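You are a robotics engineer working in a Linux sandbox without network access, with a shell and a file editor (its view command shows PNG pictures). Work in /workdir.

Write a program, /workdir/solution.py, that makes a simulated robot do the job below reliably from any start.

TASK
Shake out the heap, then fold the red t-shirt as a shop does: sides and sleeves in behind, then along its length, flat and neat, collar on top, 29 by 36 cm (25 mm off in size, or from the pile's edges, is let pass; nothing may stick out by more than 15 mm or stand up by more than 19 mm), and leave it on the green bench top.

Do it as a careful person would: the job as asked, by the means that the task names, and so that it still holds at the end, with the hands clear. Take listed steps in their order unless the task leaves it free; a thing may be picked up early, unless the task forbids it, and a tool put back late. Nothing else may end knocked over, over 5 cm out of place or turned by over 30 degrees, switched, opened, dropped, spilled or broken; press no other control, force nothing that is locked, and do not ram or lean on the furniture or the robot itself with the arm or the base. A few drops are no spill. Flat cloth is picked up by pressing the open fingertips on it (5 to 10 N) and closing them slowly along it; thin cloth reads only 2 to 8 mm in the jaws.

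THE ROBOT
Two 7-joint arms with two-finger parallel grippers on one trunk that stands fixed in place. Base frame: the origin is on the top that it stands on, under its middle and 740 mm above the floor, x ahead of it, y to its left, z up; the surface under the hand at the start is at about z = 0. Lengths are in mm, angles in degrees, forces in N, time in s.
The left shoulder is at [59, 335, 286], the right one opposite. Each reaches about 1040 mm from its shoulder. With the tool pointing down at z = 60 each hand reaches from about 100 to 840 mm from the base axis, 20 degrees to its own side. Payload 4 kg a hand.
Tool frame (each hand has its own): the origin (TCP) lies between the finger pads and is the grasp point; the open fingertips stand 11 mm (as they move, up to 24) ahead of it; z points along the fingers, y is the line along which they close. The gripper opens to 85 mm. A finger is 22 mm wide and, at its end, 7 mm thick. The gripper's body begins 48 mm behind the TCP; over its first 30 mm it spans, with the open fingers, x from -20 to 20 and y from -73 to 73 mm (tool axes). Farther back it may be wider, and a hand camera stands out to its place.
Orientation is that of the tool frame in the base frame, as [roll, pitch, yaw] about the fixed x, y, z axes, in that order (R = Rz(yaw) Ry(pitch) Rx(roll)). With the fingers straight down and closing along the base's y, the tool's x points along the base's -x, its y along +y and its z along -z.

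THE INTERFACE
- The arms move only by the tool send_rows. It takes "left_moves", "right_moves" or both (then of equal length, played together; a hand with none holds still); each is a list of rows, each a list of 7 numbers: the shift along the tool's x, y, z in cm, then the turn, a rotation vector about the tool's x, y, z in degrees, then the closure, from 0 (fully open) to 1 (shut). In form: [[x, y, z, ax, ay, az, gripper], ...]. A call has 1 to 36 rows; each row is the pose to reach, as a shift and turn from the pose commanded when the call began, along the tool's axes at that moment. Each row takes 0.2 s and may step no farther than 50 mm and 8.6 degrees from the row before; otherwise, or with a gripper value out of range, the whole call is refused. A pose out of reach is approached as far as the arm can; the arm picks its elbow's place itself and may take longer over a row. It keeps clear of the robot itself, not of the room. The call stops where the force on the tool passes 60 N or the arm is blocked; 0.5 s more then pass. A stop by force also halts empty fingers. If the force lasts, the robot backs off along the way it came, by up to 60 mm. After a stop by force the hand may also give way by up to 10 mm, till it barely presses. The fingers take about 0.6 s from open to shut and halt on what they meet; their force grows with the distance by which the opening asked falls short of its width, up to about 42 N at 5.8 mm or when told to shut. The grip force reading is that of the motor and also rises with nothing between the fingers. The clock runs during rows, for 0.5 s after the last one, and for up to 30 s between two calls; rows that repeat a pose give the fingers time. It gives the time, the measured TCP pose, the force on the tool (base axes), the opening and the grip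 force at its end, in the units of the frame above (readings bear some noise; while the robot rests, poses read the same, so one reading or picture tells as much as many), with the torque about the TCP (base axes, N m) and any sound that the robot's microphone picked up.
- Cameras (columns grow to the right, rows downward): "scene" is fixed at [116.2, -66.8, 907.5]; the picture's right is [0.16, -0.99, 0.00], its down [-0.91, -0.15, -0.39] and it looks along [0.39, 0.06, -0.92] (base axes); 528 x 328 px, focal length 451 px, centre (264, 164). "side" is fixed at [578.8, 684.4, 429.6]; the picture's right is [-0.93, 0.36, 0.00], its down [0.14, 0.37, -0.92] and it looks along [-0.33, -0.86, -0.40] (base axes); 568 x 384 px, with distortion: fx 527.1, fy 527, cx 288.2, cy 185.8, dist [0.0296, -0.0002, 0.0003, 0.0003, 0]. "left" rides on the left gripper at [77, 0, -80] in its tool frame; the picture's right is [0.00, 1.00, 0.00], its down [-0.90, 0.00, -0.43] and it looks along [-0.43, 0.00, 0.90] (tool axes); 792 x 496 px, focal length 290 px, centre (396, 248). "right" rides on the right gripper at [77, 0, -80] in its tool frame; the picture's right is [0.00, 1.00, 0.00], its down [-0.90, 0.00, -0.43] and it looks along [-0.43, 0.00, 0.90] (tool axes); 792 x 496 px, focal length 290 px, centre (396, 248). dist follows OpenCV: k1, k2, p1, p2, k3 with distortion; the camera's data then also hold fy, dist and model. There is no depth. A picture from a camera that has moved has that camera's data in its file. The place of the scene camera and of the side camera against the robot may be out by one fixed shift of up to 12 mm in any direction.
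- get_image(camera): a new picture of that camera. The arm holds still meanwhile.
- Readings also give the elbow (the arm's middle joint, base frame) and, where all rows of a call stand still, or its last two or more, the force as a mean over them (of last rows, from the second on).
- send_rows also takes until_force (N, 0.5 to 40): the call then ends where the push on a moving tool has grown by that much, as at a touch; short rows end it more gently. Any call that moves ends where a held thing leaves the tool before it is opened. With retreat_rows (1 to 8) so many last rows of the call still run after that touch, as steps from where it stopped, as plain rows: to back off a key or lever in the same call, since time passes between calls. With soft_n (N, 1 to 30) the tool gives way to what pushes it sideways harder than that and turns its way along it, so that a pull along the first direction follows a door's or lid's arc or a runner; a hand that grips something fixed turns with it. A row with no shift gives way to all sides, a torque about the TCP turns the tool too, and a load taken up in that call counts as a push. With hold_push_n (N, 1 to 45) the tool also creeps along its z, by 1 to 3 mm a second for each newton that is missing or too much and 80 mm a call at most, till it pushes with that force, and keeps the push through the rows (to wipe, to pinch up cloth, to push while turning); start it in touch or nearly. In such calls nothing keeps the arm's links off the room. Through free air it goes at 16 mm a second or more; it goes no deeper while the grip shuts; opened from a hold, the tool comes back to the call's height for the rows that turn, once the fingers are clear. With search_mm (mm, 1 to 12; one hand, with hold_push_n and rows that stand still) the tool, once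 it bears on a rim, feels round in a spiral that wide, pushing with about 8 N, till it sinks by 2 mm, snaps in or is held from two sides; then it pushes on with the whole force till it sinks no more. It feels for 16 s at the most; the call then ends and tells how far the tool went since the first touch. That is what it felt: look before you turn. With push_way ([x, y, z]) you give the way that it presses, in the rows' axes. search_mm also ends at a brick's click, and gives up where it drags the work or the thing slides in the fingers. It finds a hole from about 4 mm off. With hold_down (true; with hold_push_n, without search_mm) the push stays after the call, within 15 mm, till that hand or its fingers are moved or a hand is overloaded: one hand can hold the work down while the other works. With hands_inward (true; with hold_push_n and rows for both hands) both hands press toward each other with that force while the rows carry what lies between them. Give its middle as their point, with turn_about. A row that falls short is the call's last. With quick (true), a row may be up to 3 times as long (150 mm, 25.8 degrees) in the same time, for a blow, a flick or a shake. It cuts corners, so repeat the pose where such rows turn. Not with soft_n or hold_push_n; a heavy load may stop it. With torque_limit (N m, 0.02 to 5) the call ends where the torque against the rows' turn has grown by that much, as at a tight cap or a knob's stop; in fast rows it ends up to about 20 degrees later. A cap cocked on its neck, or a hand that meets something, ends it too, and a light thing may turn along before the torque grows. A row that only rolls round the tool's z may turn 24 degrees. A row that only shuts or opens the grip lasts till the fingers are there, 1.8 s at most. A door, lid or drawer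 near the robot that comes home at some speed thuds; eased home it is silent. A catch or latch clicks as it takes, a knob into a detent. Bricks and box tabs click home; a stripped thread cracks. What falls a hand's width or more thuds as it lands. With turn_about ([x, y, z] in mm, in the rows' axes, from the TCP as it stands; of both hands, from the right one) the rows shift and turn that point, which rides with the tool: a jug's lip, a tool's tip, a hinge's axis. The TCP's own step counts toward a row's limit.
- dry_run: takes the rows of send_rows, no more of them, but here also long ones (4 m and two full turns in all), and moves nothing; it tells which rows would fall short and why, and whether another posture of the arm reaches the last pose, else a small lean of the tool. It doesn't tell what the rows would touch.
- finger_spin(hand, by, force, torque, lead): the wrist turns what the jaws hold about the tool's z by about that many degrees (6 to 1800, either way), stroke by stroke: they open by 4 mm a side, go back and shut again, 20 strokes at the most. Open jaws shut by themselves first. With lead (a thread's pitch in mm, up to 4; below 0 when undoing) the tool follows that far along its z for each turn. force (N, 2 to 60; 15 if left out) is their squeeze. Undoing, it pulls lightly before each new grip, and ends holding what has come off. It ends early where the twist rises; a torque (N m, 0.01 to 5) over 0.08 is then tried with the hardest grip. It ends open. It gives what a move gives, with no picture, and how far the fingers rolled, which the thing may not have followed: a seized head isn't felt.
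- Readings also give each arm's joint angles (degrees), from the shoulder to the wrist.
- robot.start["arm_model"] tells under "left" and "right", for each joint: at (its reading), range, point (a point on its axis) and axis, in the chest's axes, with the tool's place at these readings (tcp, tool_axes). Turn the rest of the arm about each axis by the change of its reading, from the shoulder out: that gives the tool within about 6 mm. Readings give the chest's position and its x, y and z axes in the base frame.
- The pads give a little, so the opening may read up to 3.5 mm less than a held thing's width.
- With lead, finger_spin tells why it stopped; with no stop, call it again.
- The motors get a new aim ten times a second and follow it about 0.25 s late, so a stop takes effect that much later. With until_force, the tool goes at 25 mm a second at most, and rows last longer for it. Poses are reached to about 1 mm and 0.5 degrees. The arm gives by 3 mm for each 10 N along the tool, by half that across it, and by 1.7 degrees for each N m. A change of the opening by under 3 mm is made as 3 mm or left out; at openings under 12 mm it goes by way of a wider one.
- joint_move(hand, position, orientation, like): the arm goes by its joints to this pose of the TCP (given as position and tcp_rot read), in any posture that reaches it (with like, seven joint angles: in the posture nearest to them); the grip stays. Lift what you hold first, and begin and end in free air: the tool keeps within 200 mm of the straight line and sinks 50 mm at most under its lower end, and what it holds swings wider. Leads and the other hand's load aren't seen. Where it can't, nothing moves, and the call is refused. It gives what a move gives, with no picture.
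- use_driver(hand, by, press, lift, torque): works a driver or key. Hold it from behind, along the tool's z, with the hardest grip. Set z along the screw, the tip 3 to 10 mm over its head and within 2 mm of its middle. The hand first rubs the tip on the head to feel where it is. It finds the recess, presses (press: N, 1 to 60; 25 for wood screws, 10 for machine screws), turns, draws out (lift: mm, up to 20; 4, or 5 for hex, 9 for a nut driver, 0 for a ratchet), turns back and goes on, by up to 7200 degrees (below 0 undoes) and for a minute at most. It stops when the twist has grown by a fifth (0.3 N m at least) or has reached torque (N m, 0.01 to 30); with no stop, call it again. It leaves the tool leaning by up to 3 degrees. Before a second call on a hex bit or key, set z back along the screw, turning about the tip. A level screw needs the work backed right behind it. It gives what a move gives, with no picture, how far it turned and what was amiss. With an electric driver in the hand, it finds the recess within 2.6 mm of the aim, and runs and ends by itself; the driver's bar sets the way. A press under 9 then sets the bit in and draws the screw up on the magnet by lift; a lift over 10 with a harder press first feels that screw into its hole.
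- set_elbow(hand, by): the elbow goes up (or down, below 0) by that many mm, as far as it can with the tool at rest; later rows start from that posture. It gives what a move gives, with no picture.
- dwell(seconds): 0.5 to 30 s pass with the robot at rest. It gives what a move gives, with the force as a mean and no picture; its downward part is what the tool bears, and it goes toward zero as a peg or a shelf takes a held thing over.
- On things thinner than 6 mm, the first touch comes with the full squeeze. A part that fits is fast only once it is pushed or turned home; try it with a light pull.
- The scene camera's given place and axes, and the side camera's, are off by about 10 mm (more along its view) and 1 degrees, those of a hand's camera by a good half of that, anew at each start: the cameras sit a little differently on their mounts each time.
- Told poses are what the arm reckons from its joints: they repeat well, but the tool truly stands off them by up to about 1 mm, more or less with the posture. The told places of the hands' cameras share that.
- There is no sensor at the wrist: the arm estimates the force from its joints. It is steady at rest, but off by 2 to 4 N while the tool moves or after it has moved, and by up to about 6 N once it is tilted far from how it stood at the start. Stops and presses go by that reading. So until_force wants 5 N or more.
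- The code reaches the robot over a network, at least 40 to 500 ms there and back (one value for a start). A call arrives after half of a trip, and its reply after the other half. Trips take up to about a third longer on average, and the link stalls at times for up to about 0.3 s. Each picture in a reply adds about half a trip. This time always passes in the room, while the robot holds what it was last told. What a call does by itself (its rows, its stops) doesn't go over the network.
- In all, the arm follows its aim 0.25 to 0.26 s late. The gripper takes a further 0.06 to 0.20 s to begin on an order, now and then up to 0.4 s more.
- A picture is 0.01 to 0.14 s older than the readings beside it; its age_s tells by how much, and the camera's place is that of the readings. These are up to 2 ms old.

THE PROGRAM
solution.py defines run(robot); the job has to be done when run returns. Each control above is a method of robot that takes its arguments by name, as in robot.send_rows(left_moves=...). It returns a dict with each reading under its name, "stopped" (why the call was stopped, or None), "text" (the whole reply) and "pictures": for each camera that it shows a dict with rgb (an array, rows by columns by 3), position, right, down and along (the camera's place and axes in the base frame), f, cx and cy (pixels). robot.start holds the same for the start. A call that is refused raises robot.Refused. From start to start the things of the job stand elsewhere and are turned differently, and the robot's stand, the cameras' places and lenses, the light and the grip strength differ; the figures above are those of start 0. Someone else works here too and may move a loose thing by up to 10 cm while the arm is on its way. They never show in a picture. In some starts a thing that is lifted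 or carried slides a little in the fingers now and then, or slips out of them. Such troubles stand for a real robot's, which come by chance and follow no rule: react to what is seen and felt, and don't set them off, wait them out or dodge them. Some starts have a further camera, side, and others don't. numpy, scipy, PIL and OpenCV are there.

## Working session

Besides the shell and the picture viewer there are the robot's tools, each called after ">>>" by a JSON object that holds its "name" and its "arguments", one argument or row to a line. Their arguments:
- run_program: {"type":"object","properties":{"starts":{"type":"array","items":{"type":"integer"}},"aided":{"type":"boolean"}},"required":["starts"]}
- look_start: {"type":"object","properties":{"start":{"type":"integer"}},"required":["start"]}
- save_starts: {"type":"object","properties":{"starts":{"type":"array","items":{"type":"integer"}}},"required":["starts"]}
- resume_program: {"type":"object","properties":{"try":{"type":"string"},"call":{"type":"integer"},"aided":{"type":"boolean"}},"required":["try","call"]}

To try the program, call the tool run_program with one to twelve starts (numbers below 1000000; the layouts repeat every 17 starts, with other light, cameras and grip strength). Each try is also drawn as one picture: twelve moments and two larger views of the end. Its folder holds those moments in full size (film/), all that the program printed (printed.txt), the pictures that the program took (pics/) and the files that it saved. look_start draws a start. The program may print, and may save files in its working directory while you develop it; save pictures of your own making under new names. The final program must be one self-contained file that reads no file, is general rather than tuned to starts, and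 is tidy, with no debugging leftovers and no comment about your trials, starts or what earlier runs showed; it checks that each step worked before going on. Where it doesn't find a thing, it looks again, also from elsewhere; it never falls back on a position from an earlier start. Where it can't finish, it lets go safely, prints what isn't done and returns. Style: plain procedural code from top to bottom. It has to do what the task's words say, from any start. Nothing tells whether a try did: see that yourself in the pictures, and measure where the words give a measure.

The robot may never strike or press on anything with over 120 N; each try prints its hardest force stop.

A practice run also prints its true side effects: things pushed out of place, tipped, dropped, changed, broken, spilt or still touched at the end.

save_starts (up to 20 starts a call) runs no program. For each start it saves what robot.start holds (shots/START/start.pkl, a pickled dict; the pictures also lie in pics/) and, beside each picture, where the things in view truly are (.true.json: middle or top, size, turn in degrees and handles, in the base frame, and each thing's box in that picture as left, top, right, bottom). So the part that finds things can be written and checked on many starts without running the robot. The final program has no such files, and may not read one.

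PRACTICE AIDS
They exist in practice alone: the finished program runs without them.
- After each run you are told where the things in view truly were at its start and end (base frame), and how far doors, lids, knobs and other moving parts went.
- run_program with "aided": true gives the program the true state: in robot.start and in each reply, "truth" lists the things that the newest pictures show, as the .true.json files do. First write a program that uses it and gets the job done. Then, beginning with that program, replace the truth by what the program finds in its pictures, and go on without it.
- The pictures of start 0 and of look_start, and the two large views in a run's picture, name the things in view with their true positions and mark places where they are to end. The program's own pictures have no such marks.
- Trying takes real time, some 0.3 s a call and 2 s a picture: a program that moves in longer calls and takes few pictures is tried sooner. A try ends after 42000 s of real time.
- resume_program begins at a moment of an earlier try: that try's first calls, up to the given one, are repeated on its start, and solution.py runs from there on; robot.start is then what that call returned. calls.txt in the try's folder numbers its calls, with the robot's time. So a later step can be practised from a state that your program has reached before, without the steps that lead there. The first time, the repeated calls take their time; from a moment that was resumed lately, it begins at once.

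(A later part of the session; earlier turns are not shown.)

```bash
cd /workdir; cat src/d_hands.py src/d_plans.py
```

```text
# ---------------------------------------------------------------- handling cloth

HOVER, JAWS, PATIENCE = 110.0, 42.0, 520.0


def holds(hand):
    return W["state"][hand][4] == 0 and W["reply"][hand + "_gripper_width"] > 1


def carry(*ways, quick=False):
    """Move with cloth in hand, and make sure that it is still there."""
    holders = [hand for hand in HANDS if holds(hand)]
    move(*ways, quick=quick)
    if not all(holds(hand) for hand in holders):
        raise Trouble("the cloth slipped out")


def detour(goal):
    """Ways to a goal by a halfway point that has play, so that the arms can get round each other and the room."""
    return [{hand: np.r_[(W["state"][hand] + goal[hand][:7]) / 2, 150] for hand in goal}, goal]


def travel(*goals):
    """Take the hands to the best of several goals."""
    carry(*choose([detour(goal) for goal in goals])["ways"])


def both(frame, ahead, height, span, yaws=None, **rest):
    """Goals for the two hands, this far apart along a frame's line, but neither farther out than it may go."""
    back, out = W["bench"]["axes"][0], {}
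    for hand in HANDS:
        to_wall = W["bench"]["wall"] - 26 - spot_in(frame, 0, SIDE[hand] * span / 2, 0)[:2] @ back
        out[hand] = min(ahead, frame.get("limits", {}).get(hand, ahead), to_wall / (frame["axes"][0] @ back))
    half = np.sqrt(max(span ** 2 - (out["left"] - out["right"]) ** 2, 0)) / 2
    return {hand: pose(spot_in(frame, out[hand], SIDE[hand] * half, height), yaws and yaws[hand], **rest)
            for hand in HANDS}


def hanging(frame, span, yaws=None, **rest):
    return both(frame, frame["hang"], HANG_HEIGHT, span, yaws, **rest)


def perch(frame, hand, ahead, across, height, view):
    """A pose near this one, off the walls and with the arm at ease, looking to its own side (1) or the other (-1)."""
    shifts = np.array(list(itertools.product(range(-200, 201, 10), repeat=2)), float)
    origin, angle, points = frame["origin"][None], frame["angle"], shifts + [ahead, across]
    spots = spread(origin, angle, points)[0]
    cost = np.abs(shifts) @ [0.5, 1.5] + np.maximum(np.abs(reach_to(origin, angle, points, SIDE[hand])[0] - 530) - 70, 0)
    cost += 5 * np.maximum(np.maximum(120 - wall_gaps(origin, angle, points)[0], spots @ W["bench"]["axes"][1] - W["bench"]["left"] - 60), 0)
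    return pose(at(spots[cost.argmin()], height), angle - SIDE[hand] * view * 90, 85, (0, 0), play=80)


def park(hand):
    return perch(W["lanes"][OTHER[hand]], hand, 0, SIDE[hand] * 450, 360, -1)


def look(frame, aside=0):
    """Pictures from both hands, high over the bench."""
    W["middle"] = spot_in(frame, 260, 0, 0)[:2]  #DEV
    travel(*[{hand: perch(frame, hand, 240, aside + SIDE[hand] * 210, 450, view) for hand, view in zip(HANDS, views)}
             for views in itertools.product((1, -1), repeat=2)])
    raise_elbows()
    return [shoot(hand) for hand in HANDS]


def levelled(hand, spot, yaw):
    """The lean with which both fingertips meet the bench together."""
    return -direction(yaw) * (tilt_for(hand, at(spot, 0)[None])[0] @ direction(yaw))


def plan_reach(choices, costs, then=lambda grips, yaws: [], height=HOVER, crosswise=25):
    """Plan how to bring open hands over one of several sets of grips (by hand: a spot, and the line of the pleat).

    The wrists are turned so that the ways given by then(grips, yaws) can follow; at a cost, a pleat may lie crosswise.
    """
    plans, notes = [], []
    for grips, cost in zip(choices, costs):
        spots = {hand: spot for hand, (spot, _) in grips.items()}
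        for twists in itertools.product((0, 90, 180, 270), repeat=len(grips)):
            yaws = {hand: azimuth(hand, spot) + wrap(line + twist - azimuth(hand, spot))
                    for (hand, (spot, line)), twist in zip(grips.items(), twists)}
            over = {hand: pose(at(spot, height), yaws[hand], JAWS, levelled(hand, spot, yaws[hand]))
                    for hand, spot in spots.items()}
            plans.append(detour(over) + [{hand: pose(at(spot, 0)) for hand, spot in spots.items()}] + then(spots, yaws))
            notes.append((spots, cost, crosswise * np.count_nonzero(np.mod(twists, 180))))
    plan = choose(plans, [cost + twisted for _, cost, twisted in notes])
    spots, _, twisted = notes[plan["index"]]
    return dict(plan, spots=spots, bother=plan["bother"] + twisted)


def reach(plan):
    """Bring the hands over the plan's spots; gives those, and the ways that are to follow the pinch."""
    if plan["risk"] > MOST_RISK - 4:
        raise OutOfReach("the arms can't do it from here")
    move(*plan["ways"][:2])
    return plan["spots"], plan["ways"][3:]


def check_unmoved(spots, mask):
    """From just above, see that the cloth still lies as it did; gives the pictures."""
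    inner, outer = cv2.erode(mask, disc(12)) > 0, cv2.dilate(mask, disc(70)) == 0
    pictures = [shoot(hand) for hand in spots]
    for picture, spot in zip(pictures, spots.values()):
        cloth, bare = [e[0] > 0.5 for e in evidence([picture])]
        near = np.linalg.norm(GRID - np.float32(spot), axis=-1) < 130
        gone, come = (bare & inner & near).sum(), (cloth & outer & near & W["top"]).sum()
        log("unmoved", picture["name"], gone, come, (inner & near).sum())  #DEV
        if gone > 0.25 * (inner & near).sum() or come * CELL ** 2 > 3000:
            raise Trouble("the shirt has moved")
    return pictures


def pinch(spots, height=0.0, toward=(0, 0)):
    """Press the open fingertips on the cloth, close them slowly along it and lift a little.

    With toward, the finger on that side stays in place and the other one does all the gathering.
    """
    sweep = {hand: direction(W["state"][hand][3] + 90) for hand in spots}
    sweep = {hand: line * (line @ toward) for hand, line in sweep.items()}
    for attempt in range(3):
        opening, z = JAWS + 12 * attempt, height - 1.5 * attempt
        ends = {hand: spot + sweep[hand] * (JAWS - 9) / 2 for hand, spot in spots.items()}

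        def way(width, lift, rows=1):
            return dict({hand: pose(at(end - sweep[hand] * max(width - 9, 0) / 2, z + lift), opening=width)
                         for hand, end in ends.items()}, rows=rows)

        closing = [way(width, 0) for width in (*np.linspace(opening, 9, 5)[1:], 0)]
        move(way(opening, 20, 1 + attempt), way(opening, 0, 2), *closing, way(0, 1.5), way(0, 16, 2))
        spots = {hand: spot for hand, spot in spots.items() if not holds(hand)}
        if not spots:
            return
    raise Trouble("the fingers caught no cloth")


def shake(*hands):
    tops = {hand: place_of(hand) for hand in hands}
    carry(*[dict({hand: pose(top - [0, 0, dip]) for hand, top in tops.items()}, speed=600)
            for dip in (110, 0, 110, 0, 0, 0)], quick=True)


def stretch(frame, span):
    """Draw the hands apart till the cloth between them is taut; gives the span at which it just isn't."""
    def pull():
        return np.subtract(W["reply"]["right_force"], W["reply"]["left_force"])[:2] @ frame["axes"][1]

    slack = pull()
    while pull() - slack < 6 and span < 860:
        span += 30
        carry(hanging(frame, span))
        log("stretch", round(span), round(pull() - slack, 1))  #DEV
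    return span - 35


def laying(frame, span):
    """The ways by which hanging cloth is swung outward, laid down toward the robot and let go."""
    (near, far), drag = sorted(frame["limits"].values()), frame["drag"]
    return [dict(both(frame, far, HANG_HEIGHT, span), speed=600, rows=3),
            dict(both(frame, far, far - drag, span), speed=340),
            *[both(frame, ahead, ahead - drag, span) for ahead in (near, 100) if ahead < far - 10],
            dict(both(frame, 20, 8, span), speed=130), dict(both(frame, 10, 8, span, opening=38), rows=4),
            both(frame, 10, HOVER, span)]


def lay_down(frame, span):
    """Shake the cloth that hangs from both hands, and lay it down."""
    frame = suited(frame, span)
    carry(hanging(frame, span - 18))
    shake(*HANDS)
    trials(frame, span)  #DEV
    move(*laying(frame, span), quick=True)


def let_go():
    """Lower whatever is held onto the bench, open the hands and take them clear."""
    for hand in HANDS:
        sync(hand)
    holders = [hand for hand in HANDS if holds(hand)]
    if any(place_of(hand)[2] > 150 for hand in holders):
        goal = {hand: park(hand) for hand in HANDS}
        for hand in holders:
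            spot = spot_in(W["lanes"][holders[0]], 0, SIDE[hand] * 140, 80)
            goal[hand] = pose(spot, azimuth(hand, spot), 0, (0, 0), play=80)
        with contextlib.suppress(Trouble):
            travel({hand: pose(at(goal[hand], max(goal[hand][2], 420)), lean=(0, 0), play=80) for hand in HANDS})
            travel(goal)
    with contextlib.suppress(Trouble):
        play(trace([dict({hand: pose(place_of(hand) + [0, 0, 4], opening=50) for hand in HANDS}, rows=4)], parts=96))
    try:
        move({hand: pose(at(place_of(hand), max(place_of(hand)[2] + 20, 200)), play=40) for hand in HANDS})
        travel({hand: park(hand) for hand in HANDS})
    except Trouble:
        for hand in HANDS:
            reposture(hand, park(hand))


# ---------------------------------------------------------------- plans for the steps

def plan_diagonal(frame, held, span):
    """Plan how to take cloth that is held by two far corners to where it can hang, stretch it and lay it down."""
    return choose([[hanging(frame, held - 50, dict(zip(HANDS, yaws)), lean=(0, 0)), hanging(frame, held - 10),
                    hanging(frame, span)] + laying(frame, span)
                   for yaws in itertools.product(frame["angle"] + np.array([90, -90]), repeat=2)])


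def plan_hang(frame, left, right):
    """Plan how to lift the shirt by two spots and lay it down again."""
    span, line = np.linalg.norm(left - right), heading(left - right)
    frame = suited(frame, span)

    def then(_, yaws):
        yaws = {hand: yaws[hand] + wrap(frame["angle"] + 90 - line) for hand in HANDS}
        return [hanging(frame, span - 40, yaws, opening=0, lean=(0, 0)), hanging(frame, span - 10), *laying(frame, span)]

    return plan_reach([{"left": (left, line), "right": (right, line)}], [0], then)


def plan_roll(spots, ends, way, top, run, rests):
    """Plan how to pinch cloth at two spots, roll it over to the ends no higher than top, let go and stroke it flat.

    It comes down along this run for each millimetre of its height, and is let go at the heights given by rests.
    """
    starts = spots + way * JAWS / 2
    peaks = np.minimum(top, 0.38 * (ends - starts) @ way)
    slopes, orders = np.outer(peaks, way), [HANDS, HANDS[::-1]]
    if abs(spots[0, 1] - spots[1, 1]) > 300:
        del orders[int(spots[0, 1] > spots[1, 1])]

    def then(hands, _):
        def stage(places, heights, opening=0, **pace):
            return dict({hand: pose(at(place, height), opening=opening, lean=(0, 0))
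                         for hand, place, height in zip(hands, places, heights)}, **pace)

        return [stage(starts + 1.28 * slopes, peaks, speed=200), stage(ends - run * slopes, peaks, speed=220),
                stage(ends, rests, speed=130), stage(ends + 10 * way, rests, JAWS, rows=4),
                stage(ends + 55 * way, np.add(rests, 4), JAWS, rows=3), stage(ends + 60 * way, [HOVER] * 2, JAWS)]

    return plan_reach([{hand: (spot, heading(way) + 90) for hand, spot in zip(hands, spots)} for hands in orders],
                      [0, 0], then)


def plan_side(spots, hinge, way):
    """Plan the fold of a sleeve and a hem corner about the line through the hinge."""
    starts = spots + way * JAWS / 2
    return plan_roll(spots, starts + 2 * np.outer((hinge - starts) @ way, way), way, 140, 1.28, (14, 9))


def plan_length(tops, hems, way):
    """Plan the fold that takes two spots of the shoulders' edge onto two spots of the hem."""
    return plan_roll(tops + way * JAWS / 2, hems - 10 * way, way, 88, 0.45, (21, 21))


def plan_frame(collar, span=np.linalg.norm(HEM_GRIP - SHOULDER_GRIP)):
    """Of the likely lines along which to lay the shirt down, the one from which the arms do best."""
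    best = dict(cost=np.inf)
    for frame in likely_frames(collar, span):
        if frame["cost"] > best["cost"] - 10:
            break
        middle, (ahead, across) = (SHOULDER_GRIP[1] + HEM_GRIP[1]) / 2, frame["axes"]

        def spots(*points):
            return frame["origin"] + (np.array(points) + [FIRST_FOLD, -middle]) @ [ahead, -collar * across]

        if collar:
            sleeve = (min(CUFF_CORNER[0], frame["extent"] - FIRST_FOLD - 16), CUFF_CORNER[1])
            lanes = (INSET - FIRST_FOLD, WIDTH - INSET - FIRST_FOLD)
            plans = [plan_hang(frame, *spots(SHOULDER_GRIP, HEM_GRIP)[::collar]),
                     plan_side(spots(sleeve, HEM_CORNER), frame["origin"] + WIDTH * ahead, -ahead),
                     plan_length(*[spots(*[(x, y) for x in lanes]) for y in (28, LENGTH)], -collar * across)]
        else:
            ends = [(spot_in(frame, 20, side * (span / 2 - 35), 0)[:2], frame["angle"] + 90) for side in (1, -1)]
            plans = [plan_diagonal(frame, 620, span), plan_reach([dict(zip(HANDS, ends))], [0], crosswise=10)]
        log("try", collar, round(span), {k: I(frame[k]) for k in ("cost", "origin", "angle", "extent")}, I(list(frame["limits"].values())), [(round(p["bother"]), round(p["risk"])) for p in plans])  #DEV
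        frame["cost"] += sum(plan["bother"] for plan in plans) / 2
        best = min(best, frame, key=lambda frame: frame["cost"])
    log("frame", collar, {k: I(best[k]) for k in ("cost", "origin", "angle", "extent")}, I(list(best["limits"].values())))  #DEV
    return best
```

```bash
cd /workdir; cat src/e_steps.py src/z_dev.py
```

```text
# ---------------------------------------------------------------- shaking out

def corner_again(spot, pictures):
    """With a picture from just above it, find the corner at a spot once more."""
    mask = shirt_mask(pictures, footprint=True)
    if mask is not None:
        spots, _, sharpness = corners_of(mask)
        apart = np.linalg.norm(spots - spot, axis=1)
        k = (apart - 250 * sharpness).argmin()
        show("corner", pictures[-1:], [outline_of(mask)], [spot, spots[k]])  #DEV
        if apart[k] < 130:
            return spots[k]
    raise Trouble("the shirt is not where it was seen")


def take_heap(pictures, wanted):
    """Pinch a corner that stands out of the heap, or one of those wanted for each hand; gives the hand."""
    mask = shirt_mask(pictures, footprint=True)
    if mask is None:
        raise Trouble("the shirt is not in view")
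    spots, inward, sharpness = corners_of(mask)
    merit = sharpness - np.maximum(70 - W["room"][cell_of(spots)], 0) / 100
    options = {hand: [(np.linalg.norm(spots - wanted[hand], axis=1) - 150 * merit).argmin()] if wanted
               else peaks_of(merit, 4) for hand in HANDS}
    costs = {hand: 0.1 * np.abs(np.linalg.norm(spots[picks] - W["shoulder"][hand], axis=1) - 450) - 100 * merit[picks]
             for hand, picks in options.items()}
    hand = min(HANDS, key=lambda hand: costs[hand].min())
    travel({hand: pose(at(place_of(hand), 330), lean=(0, 0), play=60), OTHER[hand]: park(OTHER[hand])})
    choices = [{hand: (spots[k], inward[k])} for k in options[hand]]
    spots, _ = reach(plan_reach(choices, costs[hand], height=190, crosswise=10))
    pinch({hand: corner_again(spots[hand], pictures + check_unmoved(spots, mask))}, 1.0 if wanted else 3.0)
    return hand


def take_tail(holder, height):
    """Shake the shirt from one hand, draw it out along the lane, and pinch its far end with the other hand."""
    lane, hand, side = W["lanes"][holder], OTHER[holder], SIDE[holder]
    W["middle"] = lane["origin"]  #DEV
    top, end = spot_in(lane, 0, -side * 200, 850), spot_in(lane, 0, side * 420, height)
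    carry({holder: pose(at(place_of(holder), max(place_of(holder)[2], 300)), play=40), hand: park(hand)},
          {holder: pose(top, azimuth(holder, top), lean=(0, 0), play=60)})
    shake(holder)
    raise_elbows(50)
    halfway = at((top + end) / 2, height + 90)
    carry({holder: pose(halfway, azimuth(holder, halfway), play=40)},
          {holder: pose(end, azimuth(holder, end), play=60), hand: perch(lane, hand, 0, -side * 170, 380, -1)})
    pictures, end = [shoot(hand)], place_of(holder)[:2]
    mask = shirt_mask(pictures)
    if mask is None:
        raise Trouble("the shirt's end is not in view")
    spots, inward, sharpness = corners_of(mask)
    k = ((end - spots) @ lane["axes"][1] * side + 250 * sharpness).argmax()
    show("tail", pictures, [outline_of(mask)], [spots[k]])  #DEV
    line = heading(end - spots[k])
    reach(plan_reach([{hand: (spots[k], line + np.clip(wrap(inward[k] - line), -50, 50))}], [0], crosswise=10))
    pinch({hand: corner_again(spots[k], pictures + [shoot(hand)])}, 1.0)
    return np.linalg.norm(place_of(hand) - place_of(holder))


def shake_out(pictures, wanted=None):
    """Work from end to end of the shirt till it hangs by two far corners, and lay it down; gives where."""
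    holder = take_heap(pictures, wanted)
    for turn, enough in enumerate((620, 540, 500, 0)):
        span = take_tail(holder, 400 if turn else 180)
        log("chord", round(span), W["reply"][holder + "_gripper_width"])  #DEV
        if span > enough and (turn or W["reply"][holder + "_gripper_width"] < 5.5):
            frame = W["diagonals"][0]
            carry(*plan_diagonal(frame, span, DIAGONALS[0])["ways"][:2])
            span = stretch(frame, span - 10)
            if span > 560 or not enough:
                frame = W["diagonals"][int(span < DIAGONALS[1] + 20)]
                lay_down(frame, span)
                return frame
        travel(both(W["lanes"][holder], 0, 250, min(span - 60, 400), lean=(0, 0), play=60))
        move({holder: pose(place_of(holder) + [0, 0, 4], opening=70), "rows": 3})
        holder = OTHER[holder]


# ---------------------------------------------------------------- folding

def open_side(shirt, mask):
    """The side, if any, by which the shirt is best lifted: the grips at its top and hem, where the collar will then
    lie, and whether the grips are on the line of the fold."""
    spots, _, sharpness = corners_of(mask)
    inner = cv2.erode(mask, disc(8))

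    def corner_near(point):
        return spots[np.argmin(np.linalg.norm(spots - placed(shirt["fit"], point), axis=1) - 150 * sharpness)]

    options = []
    for side in (1, -1):
        (top, top_seen), (hem, hem_seen) = [locate(shirt, p * [side, 1]) for p in (SHOULDER_GRIP, HEM_GRIP)]
        top_seen, hem_seen = top_seen * inner[cell_of(top)], hem_seen * inner[cell_of(hem)]
        cuff = corner_near(CUFF_CORNER * [side, 1])
        top = top if top_seen > 0.5 else cuff
        hem = hem if hem_seen > 0.5 else corner_near(HEM_CORNER * [side, 1])
        turn = wrap(W["frames"][-side]["angle"] + 90 - heading((hem - top) * side))
        log("side", side, round(top_seen, 2), round(hem_seen, 2), "turn", round(turn))  #DEV
        if np.linalg.norm(top - hem) > 300 and abs(turn) < 125:
            options.append(dict(top=top, hem=hem, cuff=cuff, collar=-side, merit=top_seen + hem_seen - abs(turn) / 150,
                                exact=min(top_seen, hem_seen) > 0.5 and shirt["share"] > 0.75))
    return max(options, key=lambda option: option["merit"], default=None)


def hang_by_side(side, mask):
    """Lift the shirt by one side, shake it and lay it on its other face, with that side folded in; gives where."""
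    frame, span = W["frames"][side["collar"]], np.linalg.norm(side["top"] - side["hem"])
    show("hang", W["pictures"], [outline_of(mask), placed(W["shirt"]["fit"], OUTLINE)], [side["top"], side["hem"]])  #DEV
    spots, ways = reach(plan_hang(frame, *(side["top"], side["hem"])[::side["collar"]]))
    check_unmoved(spots, mask)
    pinch(spots)
    carry(*ways[:2])
    lay_down(frame, span + 8 if side["exact"] else stretch(suited(frame, span), span - 10))
    return frame


def folded_edge(shirt, mask, frame, leeway):
    """If one side lies folded in as it should and the other sleeve isn't caught under the body: which side is still
    open, the two ends of the folded edge, and how much nearer to the middle it is than half the width."""
    fit = shirt["fit"]
    side = np.sign(direction(fit[0]) @ frame["axes"][0])
    across, down = ((shirt["near"] - fit[1:]) @ axes_of(fit[0]).T).T
    middle = (down > 90) & (down < LENGTH - 40)
    if middle.sum() < 70:
        return None
    edge = np.polyfit(down[middle], across[middle], 1)
    ends = np.array([(np.polyval(edge, d), d) for d in (SHOULDER_GRIP[1], HEM_GRIP[1])])
    off, bow = ends[:, 0] * side + WIDTH / 2, np.abs(across - np.polyval(edge, down))[middle].max()
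    sleeve = mask[cell_of(placed(fit, [side * (254 - 3 * leeway), 170]))]
    log("edge", I(off), "bow", round(bow), "share", round(shirt["share"], 2), "M", 135 + max([x for x in range(150, 380, 2) if mask[cell_of(placed(fit, [side * x, 170]))]], default=0))  #DEV
    if not sleeve or shirt["share"] < 0.8 or max(np.abs(off - 4).max(), np.ptp(off), 1.5 * bow) > 22 + leeway:
        return None
    return side, placed(fit, ends), off.mean()


def fold_side(shirt, edge, mask):
    """Fold the open side and its sleeve in, parallel to the folded one."""
    side, ends, off = edge
    way = direction(heading(ends[1] - ends[0]) + 90 * side)
    sleeve = np.linspace(*[locate(shirt, point * [side, 1])[0] for point in (SLEEVE_ROOT, CUFF_CORNER)], 40)
    free = (mask[cell_of(sleeve - 16 * way)] > 0) & (sleeve @ W["bench"]["axes"][0] < W["bench"]["wall"] - 45)
    spots = np.array([sleeve[np.nonzero(free)[0].max(initial=0)], locate(shirt, HEM_CORNER * [side, 1])[0]])
    show("fold", W["pictures"], [outline_of(mask), placed(shirt["fit"], OUTLINE)], spots)  #DEV
    spots, ways = reach(plan_side(spots, ends[0] - way * (WIDTH - 4 - off / 3), way))
    check_unmoved(spots, mask)
    pinch(spots, 0, way)
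    carry(*ways[:3])
    move(*ways[3:])


def measure(mask, toward):
    """The box round the folded shirt: its axes (the first one nearest to toward), the outline in them, its bounds."""
    points = spaced(outline_of(mask), 4.0)[0]
    angles = heading(toward) + np.arange(-20, 20, 0.25)
    angle = min(angles, key=lambda a: np.prod(np.diff(np.percentile(points @ axes_of(a).T, [6, 94], axis=0), axis=0)))
    points = points @ axes_of(angle).T
    return axes_of(angle), points, np.percentile(points, [6, 94], axis=0)


def is_neat(mask, down, length, leeway):
    """Whether the folded shirt has about this length and the right width, with nothing sticking out at its sides."""
    _, points, (low, high) = measure(mask, down)
    out = max(low[1] - points[:, 1].min(), points[:, 1].max() - high[1])
    log("strip" if length > 500 else "pile", I((np.ptp(points[:, 0]), high[1] - low[1])), I(low - points.min(0)), I(points.max(0) - high), "widths", [round(np.ptp(np.r_[0, np.diff(points[np.abs(points[:, 0] - high[0] + a) < 12, 1]).cumsum()])) for a in range(int(high[0] - low[0]) - 70, 0, -70)])  #DEV
    return max(abs(np.ptp(points[:, 0]) - length) - 24, abs(high[1] - low[1] - WIDTH) - 22, out - 14) < leeway


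def pat(hands, spots, slant):
    """Press the open fingertips down on two spots, if the arms are free to; they come down on this slant."""
    ways, risk, _ = ease([{hand: pose(at(spot + shift, height)) for hand, spot in zip(hands, spots)}
                          for shift, height in ((-slant, 60), (0, 8), (0, 60))])
    log("pat", I(spots), round(risk))  #DEV
    if risk < MOST_RISK / 2:
        move(*ways)


def fold_length(mask, down):
    """Roll the collar end over till the shoulders lie on the hem, and pat the pile flat."""
    axes, points, (low, high) = measure(mask, down)
    shoulders, waist = [points[np.abs(points[:, 0] - along) < 25, 1] for along in (low[0] + 80, high[0] - 60)]
    lanes = shoulders.min() + INSET, shoulders.max() - INSET
    tops = np.array([(points[np.abs(points[:, 1] - lane) < 8, 0].min(), lane) for lane in lanes])
    hem = np.array([high[0], (waist.min() + waist.max()) / 2])
    ends = hem + (tops - tops.mean(0)) * [-1, 1]
    show("fold", W["pictures"], [outline_of(mask)], np.vstack([tops, ends]) @ axes)  #DEV
    spots, ways = reach(plan_length(tops @ axes, ends @ axes, axes[0]))
    check_unmoved(spots, mask)
    pinch(spots, 0, axes[0])
    carry(*ways[:3])
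    move(*ways[3:])
    snap("side", "scene")  #DEV
    for pair in PATS:
        pat(spots, (hem + pair) @ axes, 25 * axes[0] * (pair[0, 0] > -50))
        snap("side")  #DEV


# ---------------------------------------------------------------- the job

def find_shirt(pictures, frame):
    """The shirt's mask and the pictures that show it, from farther to either side if need be."""
    for aside in (300, -300, None):
        mask = shirt_mask(pictures)
        if mask is not None:
            return mask, pictures
        if aside:
            pictures = look(frame, aside)
    raise Trouble("the shirt is not in view")


def take_step(job, mask, pictures, leeway):
    """Do what the shirt's state calls for; the job notes where it was laid, how often it is folded, how sure it is
    that its front is up, and how often it was hung up or could not be handled."""
    if job["folds"] and job["stuck"] < 2 and is_neat(mask, job["down"], LENGTH, 8 + leeway):
        job["folds"] = 2
        return fold_length(mask, job["down"])
    shirt = read_shirt(mask, job["frame"]) if job["laid"] and job["stuck"] < 2 and job["hangs"] < 7 else None
    W["shirt"] = shirt  #DEV
    job["folds"], wanted = 0, None
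    if shirt:
        edge, band = folded_edge(shirt, mask, job["frame"], leeway / 2), neckline(shirt, pictures)
        if edge and band is None:
            band = neckline(shirt, look(job["frame"], (shirt["fit"][1:] - job["frame"]["origin"]) @ job["frame"]["axes"][1] / 2))
        front = job["front"] + (0.001 if band is None else band)
        log("front", round(front, 3))  #DEV
        if edge and front < 0 and job["stuck"] < 1:
            job.update(folds=1, down=direction(shirt["fit"][0] + 90))
            return fold_side(shirt, edge, mask)
        side = open_side(shirt, mask)
        if side and W["frames"][side["collar"]]["cost"] < W["frames"][-side["collar"]]["cost"] + DEV_PICKY + 3 * leeway:
            job["frame"], job["hangs"] = hang_by_side(side, mask), job["hangs"] + (1 if side["exact"] else 2)
            job["front"] = 0 if band is None else -np.clip(front, -0.02, 0.02) / 2
            return None
        wanted = side and dict(zip(HANDS[::side["collar"]], (side["hem"], side["cuff"])))
    show("no fit", pictures, [outline_of(mask)])  #DEV
    job.update(laid=False, hangs=0, front=0)
    job.update(frame=shake_out(pictures, wanted), laid=True)


def fold_shirt(pictures):
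    """Look and take a step till the shirt is folded; gives what is still amiss.

    An untidy fold is begun anew while there is time for that; later, a round is carried through as it comes.
    """
    job = dict(frame=W["diagonals"][0], laid=False, folds=0, down=np.zeros(2), front=0, hangs=0, stuck=0)
    if hasattr(type(W["robot"]), "preset") and (preset := W["robot"].preset(W)): job.update(frame=preset, laid=True); pictures = None  #DEV
    while job["stuck"] < 5:
        late, frame = W["reply"]["clock"] > PATIENCE, job["frame"]
        try:
            if W["reply"]["clock"] > DEV_CLOCK and not job["folds"]: break  #DEV
            aside = 175 * job["down"] @ frame["axes"][1] if job["folds"] == 2 else 0
            mask, pictures = find_shirt(pictures or look(frame, aside), frame)
            W["pictures"] = pictures; snap("side", "scene") if job["laid"] else None; log("=====", {k: job[k] for k in ("folds", "hangs", "stuck")}, W["reply"]["clock"]); show(f"folds {job['folds']}", pictures, [outline_of(mask)]) if job["folds"] == 2 else None  #DEV
            if job["folds"] == 2 and np.ptp(outline_of(mask) @ job["down"]) < 450:
                pile = shirt_mask(pictures, footprint=True, height=8.0)
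                if pile is not None and is_neat(pile, job["down"], PILE_LENGTH, 0):
                    return None
                if late or DEV_ONCE:
                    break
            if W["reply"]["clock"] > 1.7 * PATIENCE and not job["folds"]:
                break
            take_step(job, mask, pictures, 25 if late else 12 * DEV_ONCE)
            job["stuck"] = 0
        except (Trouble, W["robot"].Refused) as trouble:
            log("TROUBLE", trouble)  #DEV
            job["stuck"] += 1 if isinstance(trouble, OutOfReach) else 0.5
            let_go()
        pictures = None
    return ("the shirt is not folded", "the shirt is not folded along its length",
            "the folded shirt is not as neat as asked")[job["folds"]]


def run(robot):
    W.clear()
    W.update(robot=robot, reply=robot.start, cast={}, fix={})
    load_arms(robot.start)
    try:
        pictures = survey()
        W["lanes"] = {hand: plan_lane(hand) for hand in HANDS}
        W["frames"] = {collar: plan_frame(collar) for collar in (1, -1)}
        W["diagonals"] = [plan_frame(0, span) for span in DIAGONALS]
        amiss = fold_shirt(pictures)
    except (Trouble, robot.Refused) as trouble:
        amiss = f"the shirt is not folded ({trouble})"
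    print(f"Not done: {amiss}." if amiss else "The shirt is shaken out and folded.")


import sys, time  #DEV
def log(*a):  #DEV
    with open("log.txt", "a") as f: print(*a, file=f)  #DEV
def truth(r=None):  #DEV
    t = [t for t in (r or W["reply"]).get("truth", []) if "shirt" in t["name"]]  #DEV
    return t[0] if t else None  #DEV
I = lambda a: np.round(a).astype(int).tolist()  #DEV
def report(call, options, missed):  #DEV
    r = W["reply"]; f = sys._getframe(2)  #DEV
    while f.f_code.co_name in ("move", "play", "carry"): f = f.f_back  #DEV
    log(f"#{f.f_code.co_name}:{f.f_lineno} rows {len(list(call.values())[0])} clock {r['clock']} dt {r['clock'] - W.get('c0', 0):.1f} real {time.time() - W.get('t0', time.time()):.0f} miss {missed:.0f} {options or ''} {r['stopped'] or ''}")  #DEV
    if missed > 10 or r["stopped"] or f.f_code.co_name == "pinch": log("    text", [l[:300] for l in r["text"].split("\n") if not l.startswith(("left", "right", "chest", "truth", "clock"))][:6])  #DEV
    W["c0"], W["t0"] = r["clock"], time.time()  #DEV
    for k in call:  #DEV
        h = k[:-6]; log("   ", h[0], I(W["state"][h]), "F", r[h + "_force"], "w", r[h + "_gripper_width"], "q", I(r[h + "_joint angles"]))  #DEV
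    t = truth()  #DEV
    if t: log("    T", I(t["own_corners"]), I(t["neck"]), t["lies_open"], t["top_z"])  #DEV
def topview(pictures):  #DEV
    ims = np.array([sample(p, np.ascontiguousarray(p["rgb"]), GRID, 2.0) for p in pictures]); c, b = evidence(pictures)  #DEV
    near = np.array([1e6 / (((GRID - np.float32(p["position"][:2])) ** 2).sum(-1) + p["position"][2] ** 2) for p in pictures]) * ((c + b > .5) + .01 * (ims.max(-1) > 0))  #DEV
    return np.ascontiguousarray(np.take_along_axis(ims, near.argmax(0)[None, ..., None], 0)[0])  #DEV
def show(name, pictures, lines=(), dots=()):  #DEV
    im = topview(pictures); px = lambda p: np.round((np.asarray(p)[..., ::-1] - CORNER[::-1]) / CELL).astype(np.int32)  #DEV
    for l, col in zip(lines, [(255, 255, 0), (0, 255, 255), (255, 255, 255), (255, 0, 255)] * 3): cv2.polylines(im, [px(l)], True, col)  #DEV
    for d in dots: cv2.circle(im, tuple(px(d[:2]).tolist()), 4, (255, 255, 255), 1)  #DEV
    cx, cy = cell_of(W.get("middle", [380, 0])); im = np.ascontiguousarray(im[max(cx - 210, 0):cx + 210, max(cy - 290, 0):cy + 290][::-1, ::-1, ::-1])  #DEV
    W["shown"] = W.get("shown", 0) + 1; cv2.putText(im, f"{W['reply']['clock']:.0f} {name}", (2, 28), 0, .5, (255, 255, 255)); cv2.imwrite(f"s{W['shown']:02d}.jpg", im)  #DEV
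def why(ways):  #DEV
    out, body, rows = [], {}, dict(zip(HANDS, trace(ways).swapaxes(0, 1)))  #DEV
    for h in HANDS:  #DEV
        p, t = tool_poses(h, rows[h]); q, b, s = [a[0] for a in follow(h, p[None], t.as_matrix()[None])]; lo, hi = W["arm"][h]["limits"]; m = np.minimum(q - lo, hi - q); g = room_gaps(b); body[h] = b  #DEV
        if s.max() > 4: k = s.argmax(); out.append(f"{h} short {s[k]:.0f} row {k} at {I(rows[h][k])} q {I(q[k])}")  #DEV
        if m.min() < 4: k = m.min(1).argmin(); out.append(f"{h} joint {m[k].argmin() + 1} {m.min():.0f} row {k} at {I(rows[h][k])}")  #DEV
        if g.min() < 14: k = g.argmin(); out.append(f"{h} room {g[k]:.0f} row {k} at {I(rows[h][k])}")  #DEV
    a = np.linalg.norm(body["left"][:, :, None] - body["right"][:, None], axis=-1) - ARM_RADII[:, None] - ARM_RADII  #DEV
    if a.min() < 16: k = np.unravel_index(a.argmin(), a.shape); out.append(f"arms {a.min():.0f} row/balls {I(k)} at {I(rows['left'][k[0]])} {I(rows['right'][k[0]])}")  #DEV
    return "; ".join(out)  #DEV
DEV_PICKY, DEV_ONCE, DEV_CLOCK = 100, True, 400  #DEV
def snap(*cams):  #DEV
    if hasattr(type(W["robot"]), "savefilm"): return  #DEV
    for c in cams:  #DEV
        if c in W["robot"].start["pictures"]:  #DEV
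            t = truth(W["robot"].get_image(camera=c))  #DEV
            if t and c == "scene": log("    TS", t)  #DEV
def trials(frame, span):  #DEV
    if W.get("tried") or not 560 < span < 625 or frame["span"] > 650 or hasattr(type(W["robot"]), "savefilm") and not __import__("os").environ.get("TRIALS"): return  #DEV
    W["tried"] = 1; V = [(300, 3, 3), (200, 5, 4), (300, 3, 4), (200, 3, 2), (250, 2, 3), (300, 4, 3)]  #DEV
    for i in (0, 3):  #DEV
        L, n, m = V[(i + int(W["bench"]["wall"] + 25) // 50 + (W["bench"]["left"] > 700)) % 6]; f = dict(frame, limits={h: min(400, x) for h, x in frame["limits"].items()})  #DEV
        try:  #DEV
            carry(dict(both(f, 400 - L, HANG_HEIGHT, span - 18), speed=150), dict(both(f, 400 - L, HANG_HEIGHT, span - 18), rows=3))  #DEV
            carry(dict(both(f, 400, HANG_HEIGHT, span), speed=700, rows=n), dict(both(f, 400, 390, span), speed=700, rows=m), both(f, 100, 90, span), dict(both(f, 10, 8, span), speed=130), quick=True)  #DEV
            t = truth(); log("TRIAL", (L, n, m), I(list(f["limits"].values())), t and I(depth_in(f, np.array(t["own_corners"])[:, :2]))); snap("scene", "side")  #DEV
            carry(both(f, 330, 360, span - 18), hanging(frame, span - 18))  #DEV
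        except Trouble as e:  #DEV
            log("TRIAL failed", e)  #DEV
            if not all(map(holds, HANDS)): raise  #DEV
    carry(hanging(frame, span - 18)); shake(*HANDS)  #DEV
```

```bash
cd /workdir; for r in runs/017_start*; do echo $r; grep -E "^stretch|^chord|^TROUBLE|^side|^edge|^strip|^pile|^=====" $r/log.txt | cut -c1-150 | tr '\n' ';' | sed 's/stretch /s/g' | fold -w 220; echo; done
```

```text
runs/017_start109
===== {'folds': 0, 'hangs': 0, 'stuck': 0} 25.6;chord 534 3.1;chord 528 4.0;chord 564 1.9;s584 1.2;s614 1.1;s644 1.1;s674 5.4;s704 8.1;===== {'folds': 0, 'hangs': 0, 'stuck': 0} 192.9;edge [108, 36] bow 15 share 0.48 M 4
53;side 1 0.0 0.0 turn -180;side -1 0.85 0.8 turn -2;s482 0.2;s512 0.6;s542 0.9;s572 0.7;s602 1.9;s632 7.3;===== {'folds': 0, 'hangs': 2, 'stuck': 0} 277.4;edge [4, -96] bow 7 share 0.86 M 499;side 1 0.0 1.0 turn 166;sid
e -1 1.0 0.88 turn -8;===== {'folds': 0, 'hangs': 3, 'stuck': 0} 308.4;edge [2, -1] bow 4 share 0.99 M 483;===== {'folds': 1, 'hangs': 3, 'stuck': 0} 331.5;strip [697, 285] [17, 4] [7, 2] widths [284, 283, 281, 285, 284,
 286, 288, 286, 276];===== {'folds': 2, 'hangs': 3, 'stuck': 0} 374.3;pile [351, 301] [9, 4] [10, 3] widths [298, 299, 297, 285];
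runs/017_start114
===== {'folds': 0, 'hangs': 0, 'stuck': 0} 19.3;chord 332 4.0;chord 537 3.6;chord 589 3.6;s609 1.6;s639 1.3;s669 3.6;s699 3.0;s729 1.7;s759 3.1;s789 6.2;===== {'folds': 0, 'hangs': 0, 'stuck': 0} 174.0;edge [-248, 349] b
ow 51 share 0.9 M 505;side 1 1.0 0.0 turn -168;side -1 1.0 0.0 turn 50;s620 0.8;TROUBLE stopped in row 1 (left hand): the held thing left the tool; the commanded pose is now the measured one;===== {'folds': 0, 'hangs': 0
, 'stuck': 0.5} 212.9;chord 504 5.2;chord 586 2.8;s606 -2.7;s636 1.3;s666 -1.0;s696 0.1;s726 3.1;s756 3.7;s786 10.3;===== {'folds': 0, 'hangs': 0, 'stuck': 0} 303.6;edge [28, 461] bow 7 share 0.61 M 499;side 1 0.98 0.0 t
urn -29;side -1 0.0 0.0 turn -170;s607 2.4;s637 3.3;s667 10.8;===== {'folds': 0, 'hangs': 2, 'stuck': 0} 342.1;edge [-7, -21] bow 4 share 0.9 M 505;===== {'folds': 1, 'hangs': 2, 'stuck': 0} 366.4;strip [718, 297] [30, 3
] [29, 14] widths [290, 289, 289, 295, 298, 291, 288, 281, 276];===== {'folds': 2, 'hangs': 2, 'stuck': 0} 407.0;pile [349, 316] [3, 2] [14, 3] widths [313, 318, 307, 300];
runs/017_start120
===== {'folds': 0, 'hangs': 0, 'stuck': 0} 27.6;chord 548 3.6;chord 511 4.0;chord 584 3.6;s604 1.0;s634 2.2;s664 1.6;s694 1.3;s724 4.4;s754 6.1;===== {'folds': 0, 'hangs': 0, 'stuck': 0} 187.3;edge [228, -64] bow 14 shar
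e 0.93 M 481;side 1 0.0 1.0 turn -171;side -1 1.0 0.86 turn -11;===== {'folds': 0, 'hangs': 1, 'stuck': 0} 254.7;edge [-30, 0] bow 10 share 1.0 M 463;side 1 0.8 0.0 turn 177;side -1 1.0 0.97 turn 2;===== {'folds': 0, 'ha
ngs': 2, 'stuck': 0} 291.4;edge [0, 5] bow 3 share 1.0 M 473;side 1 0.0 0.0 turn 178;side -1 1.0 1.0 turn 1;===== {'folds': 0, 'hangs': 3, 'stuck': 0} 328.6;edge [-9, -6] bow 4 share 0.94 M 457;===== {'folds': 1, 'hangs'
: 3, 'stuck': 0} 353.3;strip [678, 289] [13, 3] [6, 3] widths [284, 280, 277, 288, 289, 288, 288, 288, 284];===== {'folds': 2, 'hangs': 3, 'stuck': 0} 394.5;pile [318, 300] [2, 1] [12, 2] widths [288, 297, 301, 303];
runs/017_start122
===== {'folds': 0, 'hangs': 0, 'stuck': 0} 19.7;chord 568 4.0;chord 606 3.2;s626 -1.4;s656 0.4;s686 2.0;s716 1.2;s746 3.4;s776 10.1;===== {'folds': 0, 'hangs': 0, 'stuck': 0} 155.7;edge [-241, 498] bow 46 share 0.62 M 47
9;side 1 0.86 0.0 turn -173;side -1 0.92 0.0 turn 31;s553 -0.9;s583 0.6;s613 5.2;TROUBLE stopped in row 1 (left hand): the held thing left the tool; the commanded pose is now the measured one;===== {'folds': 0, 'hangs': 
0, 'stuck': 0.5} 205.0;chord 581 2.5;chord 492 4.7;chord 593 2.9;s613 1.2;s643 0.7;s673 0.7;s703 5.0;s733 4.4;s763 4.9;s793 9.9;===== {'folds': 0, 'hangs': 0, 'stuck': 0} 340.1;chord 660 3.6;s680 -1.1;s710 0.6;s740 1.1;s
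770 4.7;s800 9.2;
runs/017_start132
===== {'folds': 0, 'hangs': 0, 'stuck': 0} 19.6;chord 354 7.0;chord 576 4.4;s596 3.0;s626 1.2;s656 0.3;s686 1.7;s716 3.5;s746 5.9;s776 8.9;===== {'folds': 0, 'hangs': 0, 'stuck': 0} 156.8;edge [-307, 369] bow 44 share 1.
0 M 495;side 1 1.0 0.0 turn -74;side -1 1.0 0.0 turn 160;s598 1.4;s628 6.1;===== {'folds': 0, 'hangs': 2, 'stuck': 0} 256.7;edge [-1, -35] bow 8 share 0.96 M 503;side 1 1.0 1.0 turn 2;side -1 0.0 0.6 turn -141;===== {'fo
lds': 0, 'hangs': 3, 'stuck': 0} 314.5;edge [2, 9] bow 53 share 0.99 M 485;side 1 1.0 0.98 turn -1;side -1 0.0 0.0 turn -141;===== {'folds': 0, 'hangs': 4, 'stuck': 0} 372.1;edge [4, 3] bow 4 share 1.0 M 487;===== {'fold
s': 1, 'hangs': 4, 'stuck': 0} 395.5;strip [685, 283] [16, 5] [7, 2] widths [279, 280, 278, 278, 278, 285, 282, 282, 268];===== {'folds': 2, 'hangs': 4, 'stuck': 0} 434.4;pile [344, 297] [2, 2] [13, 1] widths [296, 300, 
296, 293];
runs/017_start133
===== {'folds': 0, 'hangs': 0, 'stuck': 0} 22.0;chord 513 3.2;chord 571 3.2;s591 0.0;s621 -0.4;s651 0.0;s681 1.2;s711 0.9;s741 1.0;s771 7.3;===== {'folds': 0, 'hangs': 0, 'stuck': 0} 168.0;edge [-290, 371] bow 34 share 1
.0 M 491;side 1 1.0 0.0 turn 172;side -1 1.0 0.0 turn 56;s600 -0.5;s630 5.2;s660 12.1;TROUBLE stopped in row 11 (right hand): the arm was blocked; the commanded pose is now the measured one;===== {'folds': 0, 'hangs': 2,
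 'stuck': 0.5} 220.2;edge [-1, -23] bow 5 share 0.9 M 477;===== {'folds': 1, 'hangs': 2, 'stuck': 0} 249.8;strip [695, 300] [22, 8] [13, 5] widths [281, 282, 286, 292, 296, 302, 294, 288, 254];===== {'folds': 2, 'hangs':
 2, 'stuck': 0} 305.9;pile [330, 326] [4, 10] [10, 5] widths [326, 329, 323, 301];
```

```bash
cd /workdir; cat dev/m2.sh dev/sum.sh dev/ed.py; sed -n 1,40p dev/t10.py; cat dev/t16.py; ls runs; ls runs/017_start132 | head -30
```

```text
#!/bin/bash
# m2.sh "layout seed" ... : run mocks two at a time, print short logs
cd /workdir; ./build.sh
printf '%s\n' "$@" | xargs -P2 -I{} sh -c 'set -- {}; OMP_NUM_THREADS=1 OPENBLAS_NUM_THREADS=1 python3 dev/mock.py dev_solution.py $1 $2 > loc/o_$1_$2.txt 2>&1'
for a in "$@"; do set -- $a; echo "######## $a"; grep -E '^(frame|joint_move|=====|TROUBLE|chord|fit|edge|side|strip|pile|front|TRIAL|pat |risk [0-9][0-9])' loc/$1_$2/log.txt | grep -v ^neck | cut -c1-${W:-150} | head -${N:-32}; grep -v holds loc/o_$1_$2.txt; done
#!/bin/bash
# sum.sh dir... : short log of a mock or remote run
for d in "$@"; do echo "######## $d"; grep -E '^(frame|joint_move|=====|TROUBLE|chord|fit|edge|side|strip|pile|front|TRIAL|pat |risk [0-9][0-9])' $d/log.txt | sed -E "s/np.float64//g; s/'//g" | cut -c1-${W:-130} | head -${N:-60}; f=loc/o_$(basename $d).txt; [ -f $f ] && grep -v holds $f; done
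def sub(p,*pairs):
    p='/workdir/src/'+p;s=open(p).read()
    for a,b in pairs:
        assert a in s,a
        s=s.replace(a,b)
    open(p,'w').write(s)
def fn(p,name,new):
    "replace a whole top-level function"
    import re
    p='/workdir/src/'+p;s=open(p).read();m=re.search(r'^def '+name+r'\(.*?(?=\n\n\n|\n*\Z)',s,re.S|re.M);assert m,name
    open(p,'w').write(s[:m.start()]+new.strip('\n')+s[m.end():])
import sys,re; sys.path.insert(0,'/workdir/dev')
from t8 import *
import ast
def setup(run):
    L=open(f'/workdir/runs/{run}/log.txt').read();S.log=lambda *a:None
    x=np.array(ast.literal_eval(re.search(r'^bench (\[.*?\])',L,re.M).group(1)))
    S.W.clear();S.W.update(cast={},fix=dict(zip(S.HANDS,x[5:].reshape(2,6))),state={h:np.array([0,0,0,0,85.]) for h in S.HANDS},shoulder={'left':np.array([60,330.]),'right':np.array([60,-330.])},reply={'clock':0})
    S.W['bench']=dict(angle=x[0],axes=S.axes_of(x[0]),front=x[1],wall=x[2],right=x[3],left=x[4])
    P={int(p['file'].split('/')[-1][:3])+(.5 if p['name']=='right' and '000_' in p['file'] else 0):S.labelled(p,p['name']) for p in pics(run) if p['name'] in S.HANDS}
    S.map_room(list(P.values())[:8]);return P,L
def hires(p,x0=100,x1=740,y0=-620,y1=300,s=1):
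    X,Y=np.meshgrid(np.arange(x1,x0,-s),np.arange(y1,y0,-s),indexing='ij')
    return S.sample(p,np.ascontiguousarray(p['rgb']),np.dstack([X,Y]).astype(np.float32),2.)
if __name__=='__main__':
    ims=[]
    for a in sys.argv[1:]:
        run,*ks=a.split(':');P,L=setup(run)
        for k in ks:
            im=np.ascontiguousarray(np.uint8(np.clip(hires(P[int(k)])*1.4,0,255)))
            for x in range(100,800,100):
                cv2.putText(im,str(x),(0,740-x),0,.35,(255,255,255))
                for y in range(-600,300,100):cv2.circle(im,(300-y,740-x),1,(255,255,255));cv2.putText(im,str(y),(300-y,10),0,.35,(255,255,255))
            ims.append(im)
    ims+=[ims[0]*0]*(len(ims)%2)
    cv2.imwrite('/workdir/v/a.png',np.vstack([np.hstack(ims[i:i+2]) for i in range(0,len(ims),2)])[:,:,::-1])
# hires top view of a picture, centred on the shirt: run:index[:size]
import sys; sys.path.insert(0,'/workdir/dev')
from t10 import *
ims=[];cache={}
size=int(sys.argv[1]);cols=int(sys.argv[2])
for a in sys.argv[3:]:
    run,*ks=a.split(':');P,L=setup(run)
    for k in ks:
        p=P[int(k)];m=S.shirt_mask([p]);o=S.outline_of(m);c=(o.min(0)+o.max(0))/2;s=size/520
        im=np.ascontiguousarray(np.uint8(np.clip(hires(p,c[0]-size/2,c[0]+size/2,c[1]-size/2,c[1]+size/2,s)*1.4,0,255)))[:520,:520].copy()
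        for x in range(-100,800,100):
            for y in range(-700,800,100):
                u,v=int((c[1]+size/2-y)/s),int((c[0]+size/2-x)/s);cv2.circle(im,(u,v),1,(255,255,255));cv2.putText(im,str(y),(u,10),0,.35,(255,255,255));cv2.putText(im,str(x),(0,v),0,.35,(255,255,255))
        cv2.putText(im,f'{run} {k}',(300,512),0,.45,(255,255,0));ims.append(im)
ims+=[ims[0]*0]*(-len(ims)%cols)
cv2.imwrite('/workdir/v/a.png',np.vstack([np.hstack(ims[i:i+cols]) for i in range(0,len(ims),cols)])[:,:,::-1])
002_start1
003_start0
004_start0
004_start1
004_start12
004_start13
004_start14
004_start16
004_start3
004_start4
004_start5
004_start6
004_start7
004_start9
005_start0
005_start11
005_start12
005_start2
005_start5
005_start9
006_start0
006_start11
006_start12
006_start2
006_start5
006_start9
007_start0
007_start11
007_start12
007_start2
007_start5
007_start9
008_start0
008_start11
008_start16
008_start2
008_start5
008_start9
009_start0
009_start11
009_start16
009_start2
009_start5
009_start9
010_start11
010_start12
010_start13
010_start2
010_start5
010_start9
011_start11
012_start2
013_start17
013_start22
013_start23
013_start26
013_start29
013_start30
014_start0
014_start1
014_start12
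014_start13
014_start14
014_start16
014_start3
014_start4
014_start5
014_start6
014_start7
014_start9
016_start105
016_start106
016_start115
016_start116
016_start34
016_start40
017_start109
017_start114
017_start120
017_start122
017_start132
017_start133
calls.txt
film
film.png
log.txt
pics
printed.txt
s01.jpg
s02.jpg
s03.jpg
s04.jpg
s05.jpg
s06.jpg
s07.jpg
s08.jpg
s09.jpg
s10.jpg
s11.jpg
s12.jpg
solution.py
```

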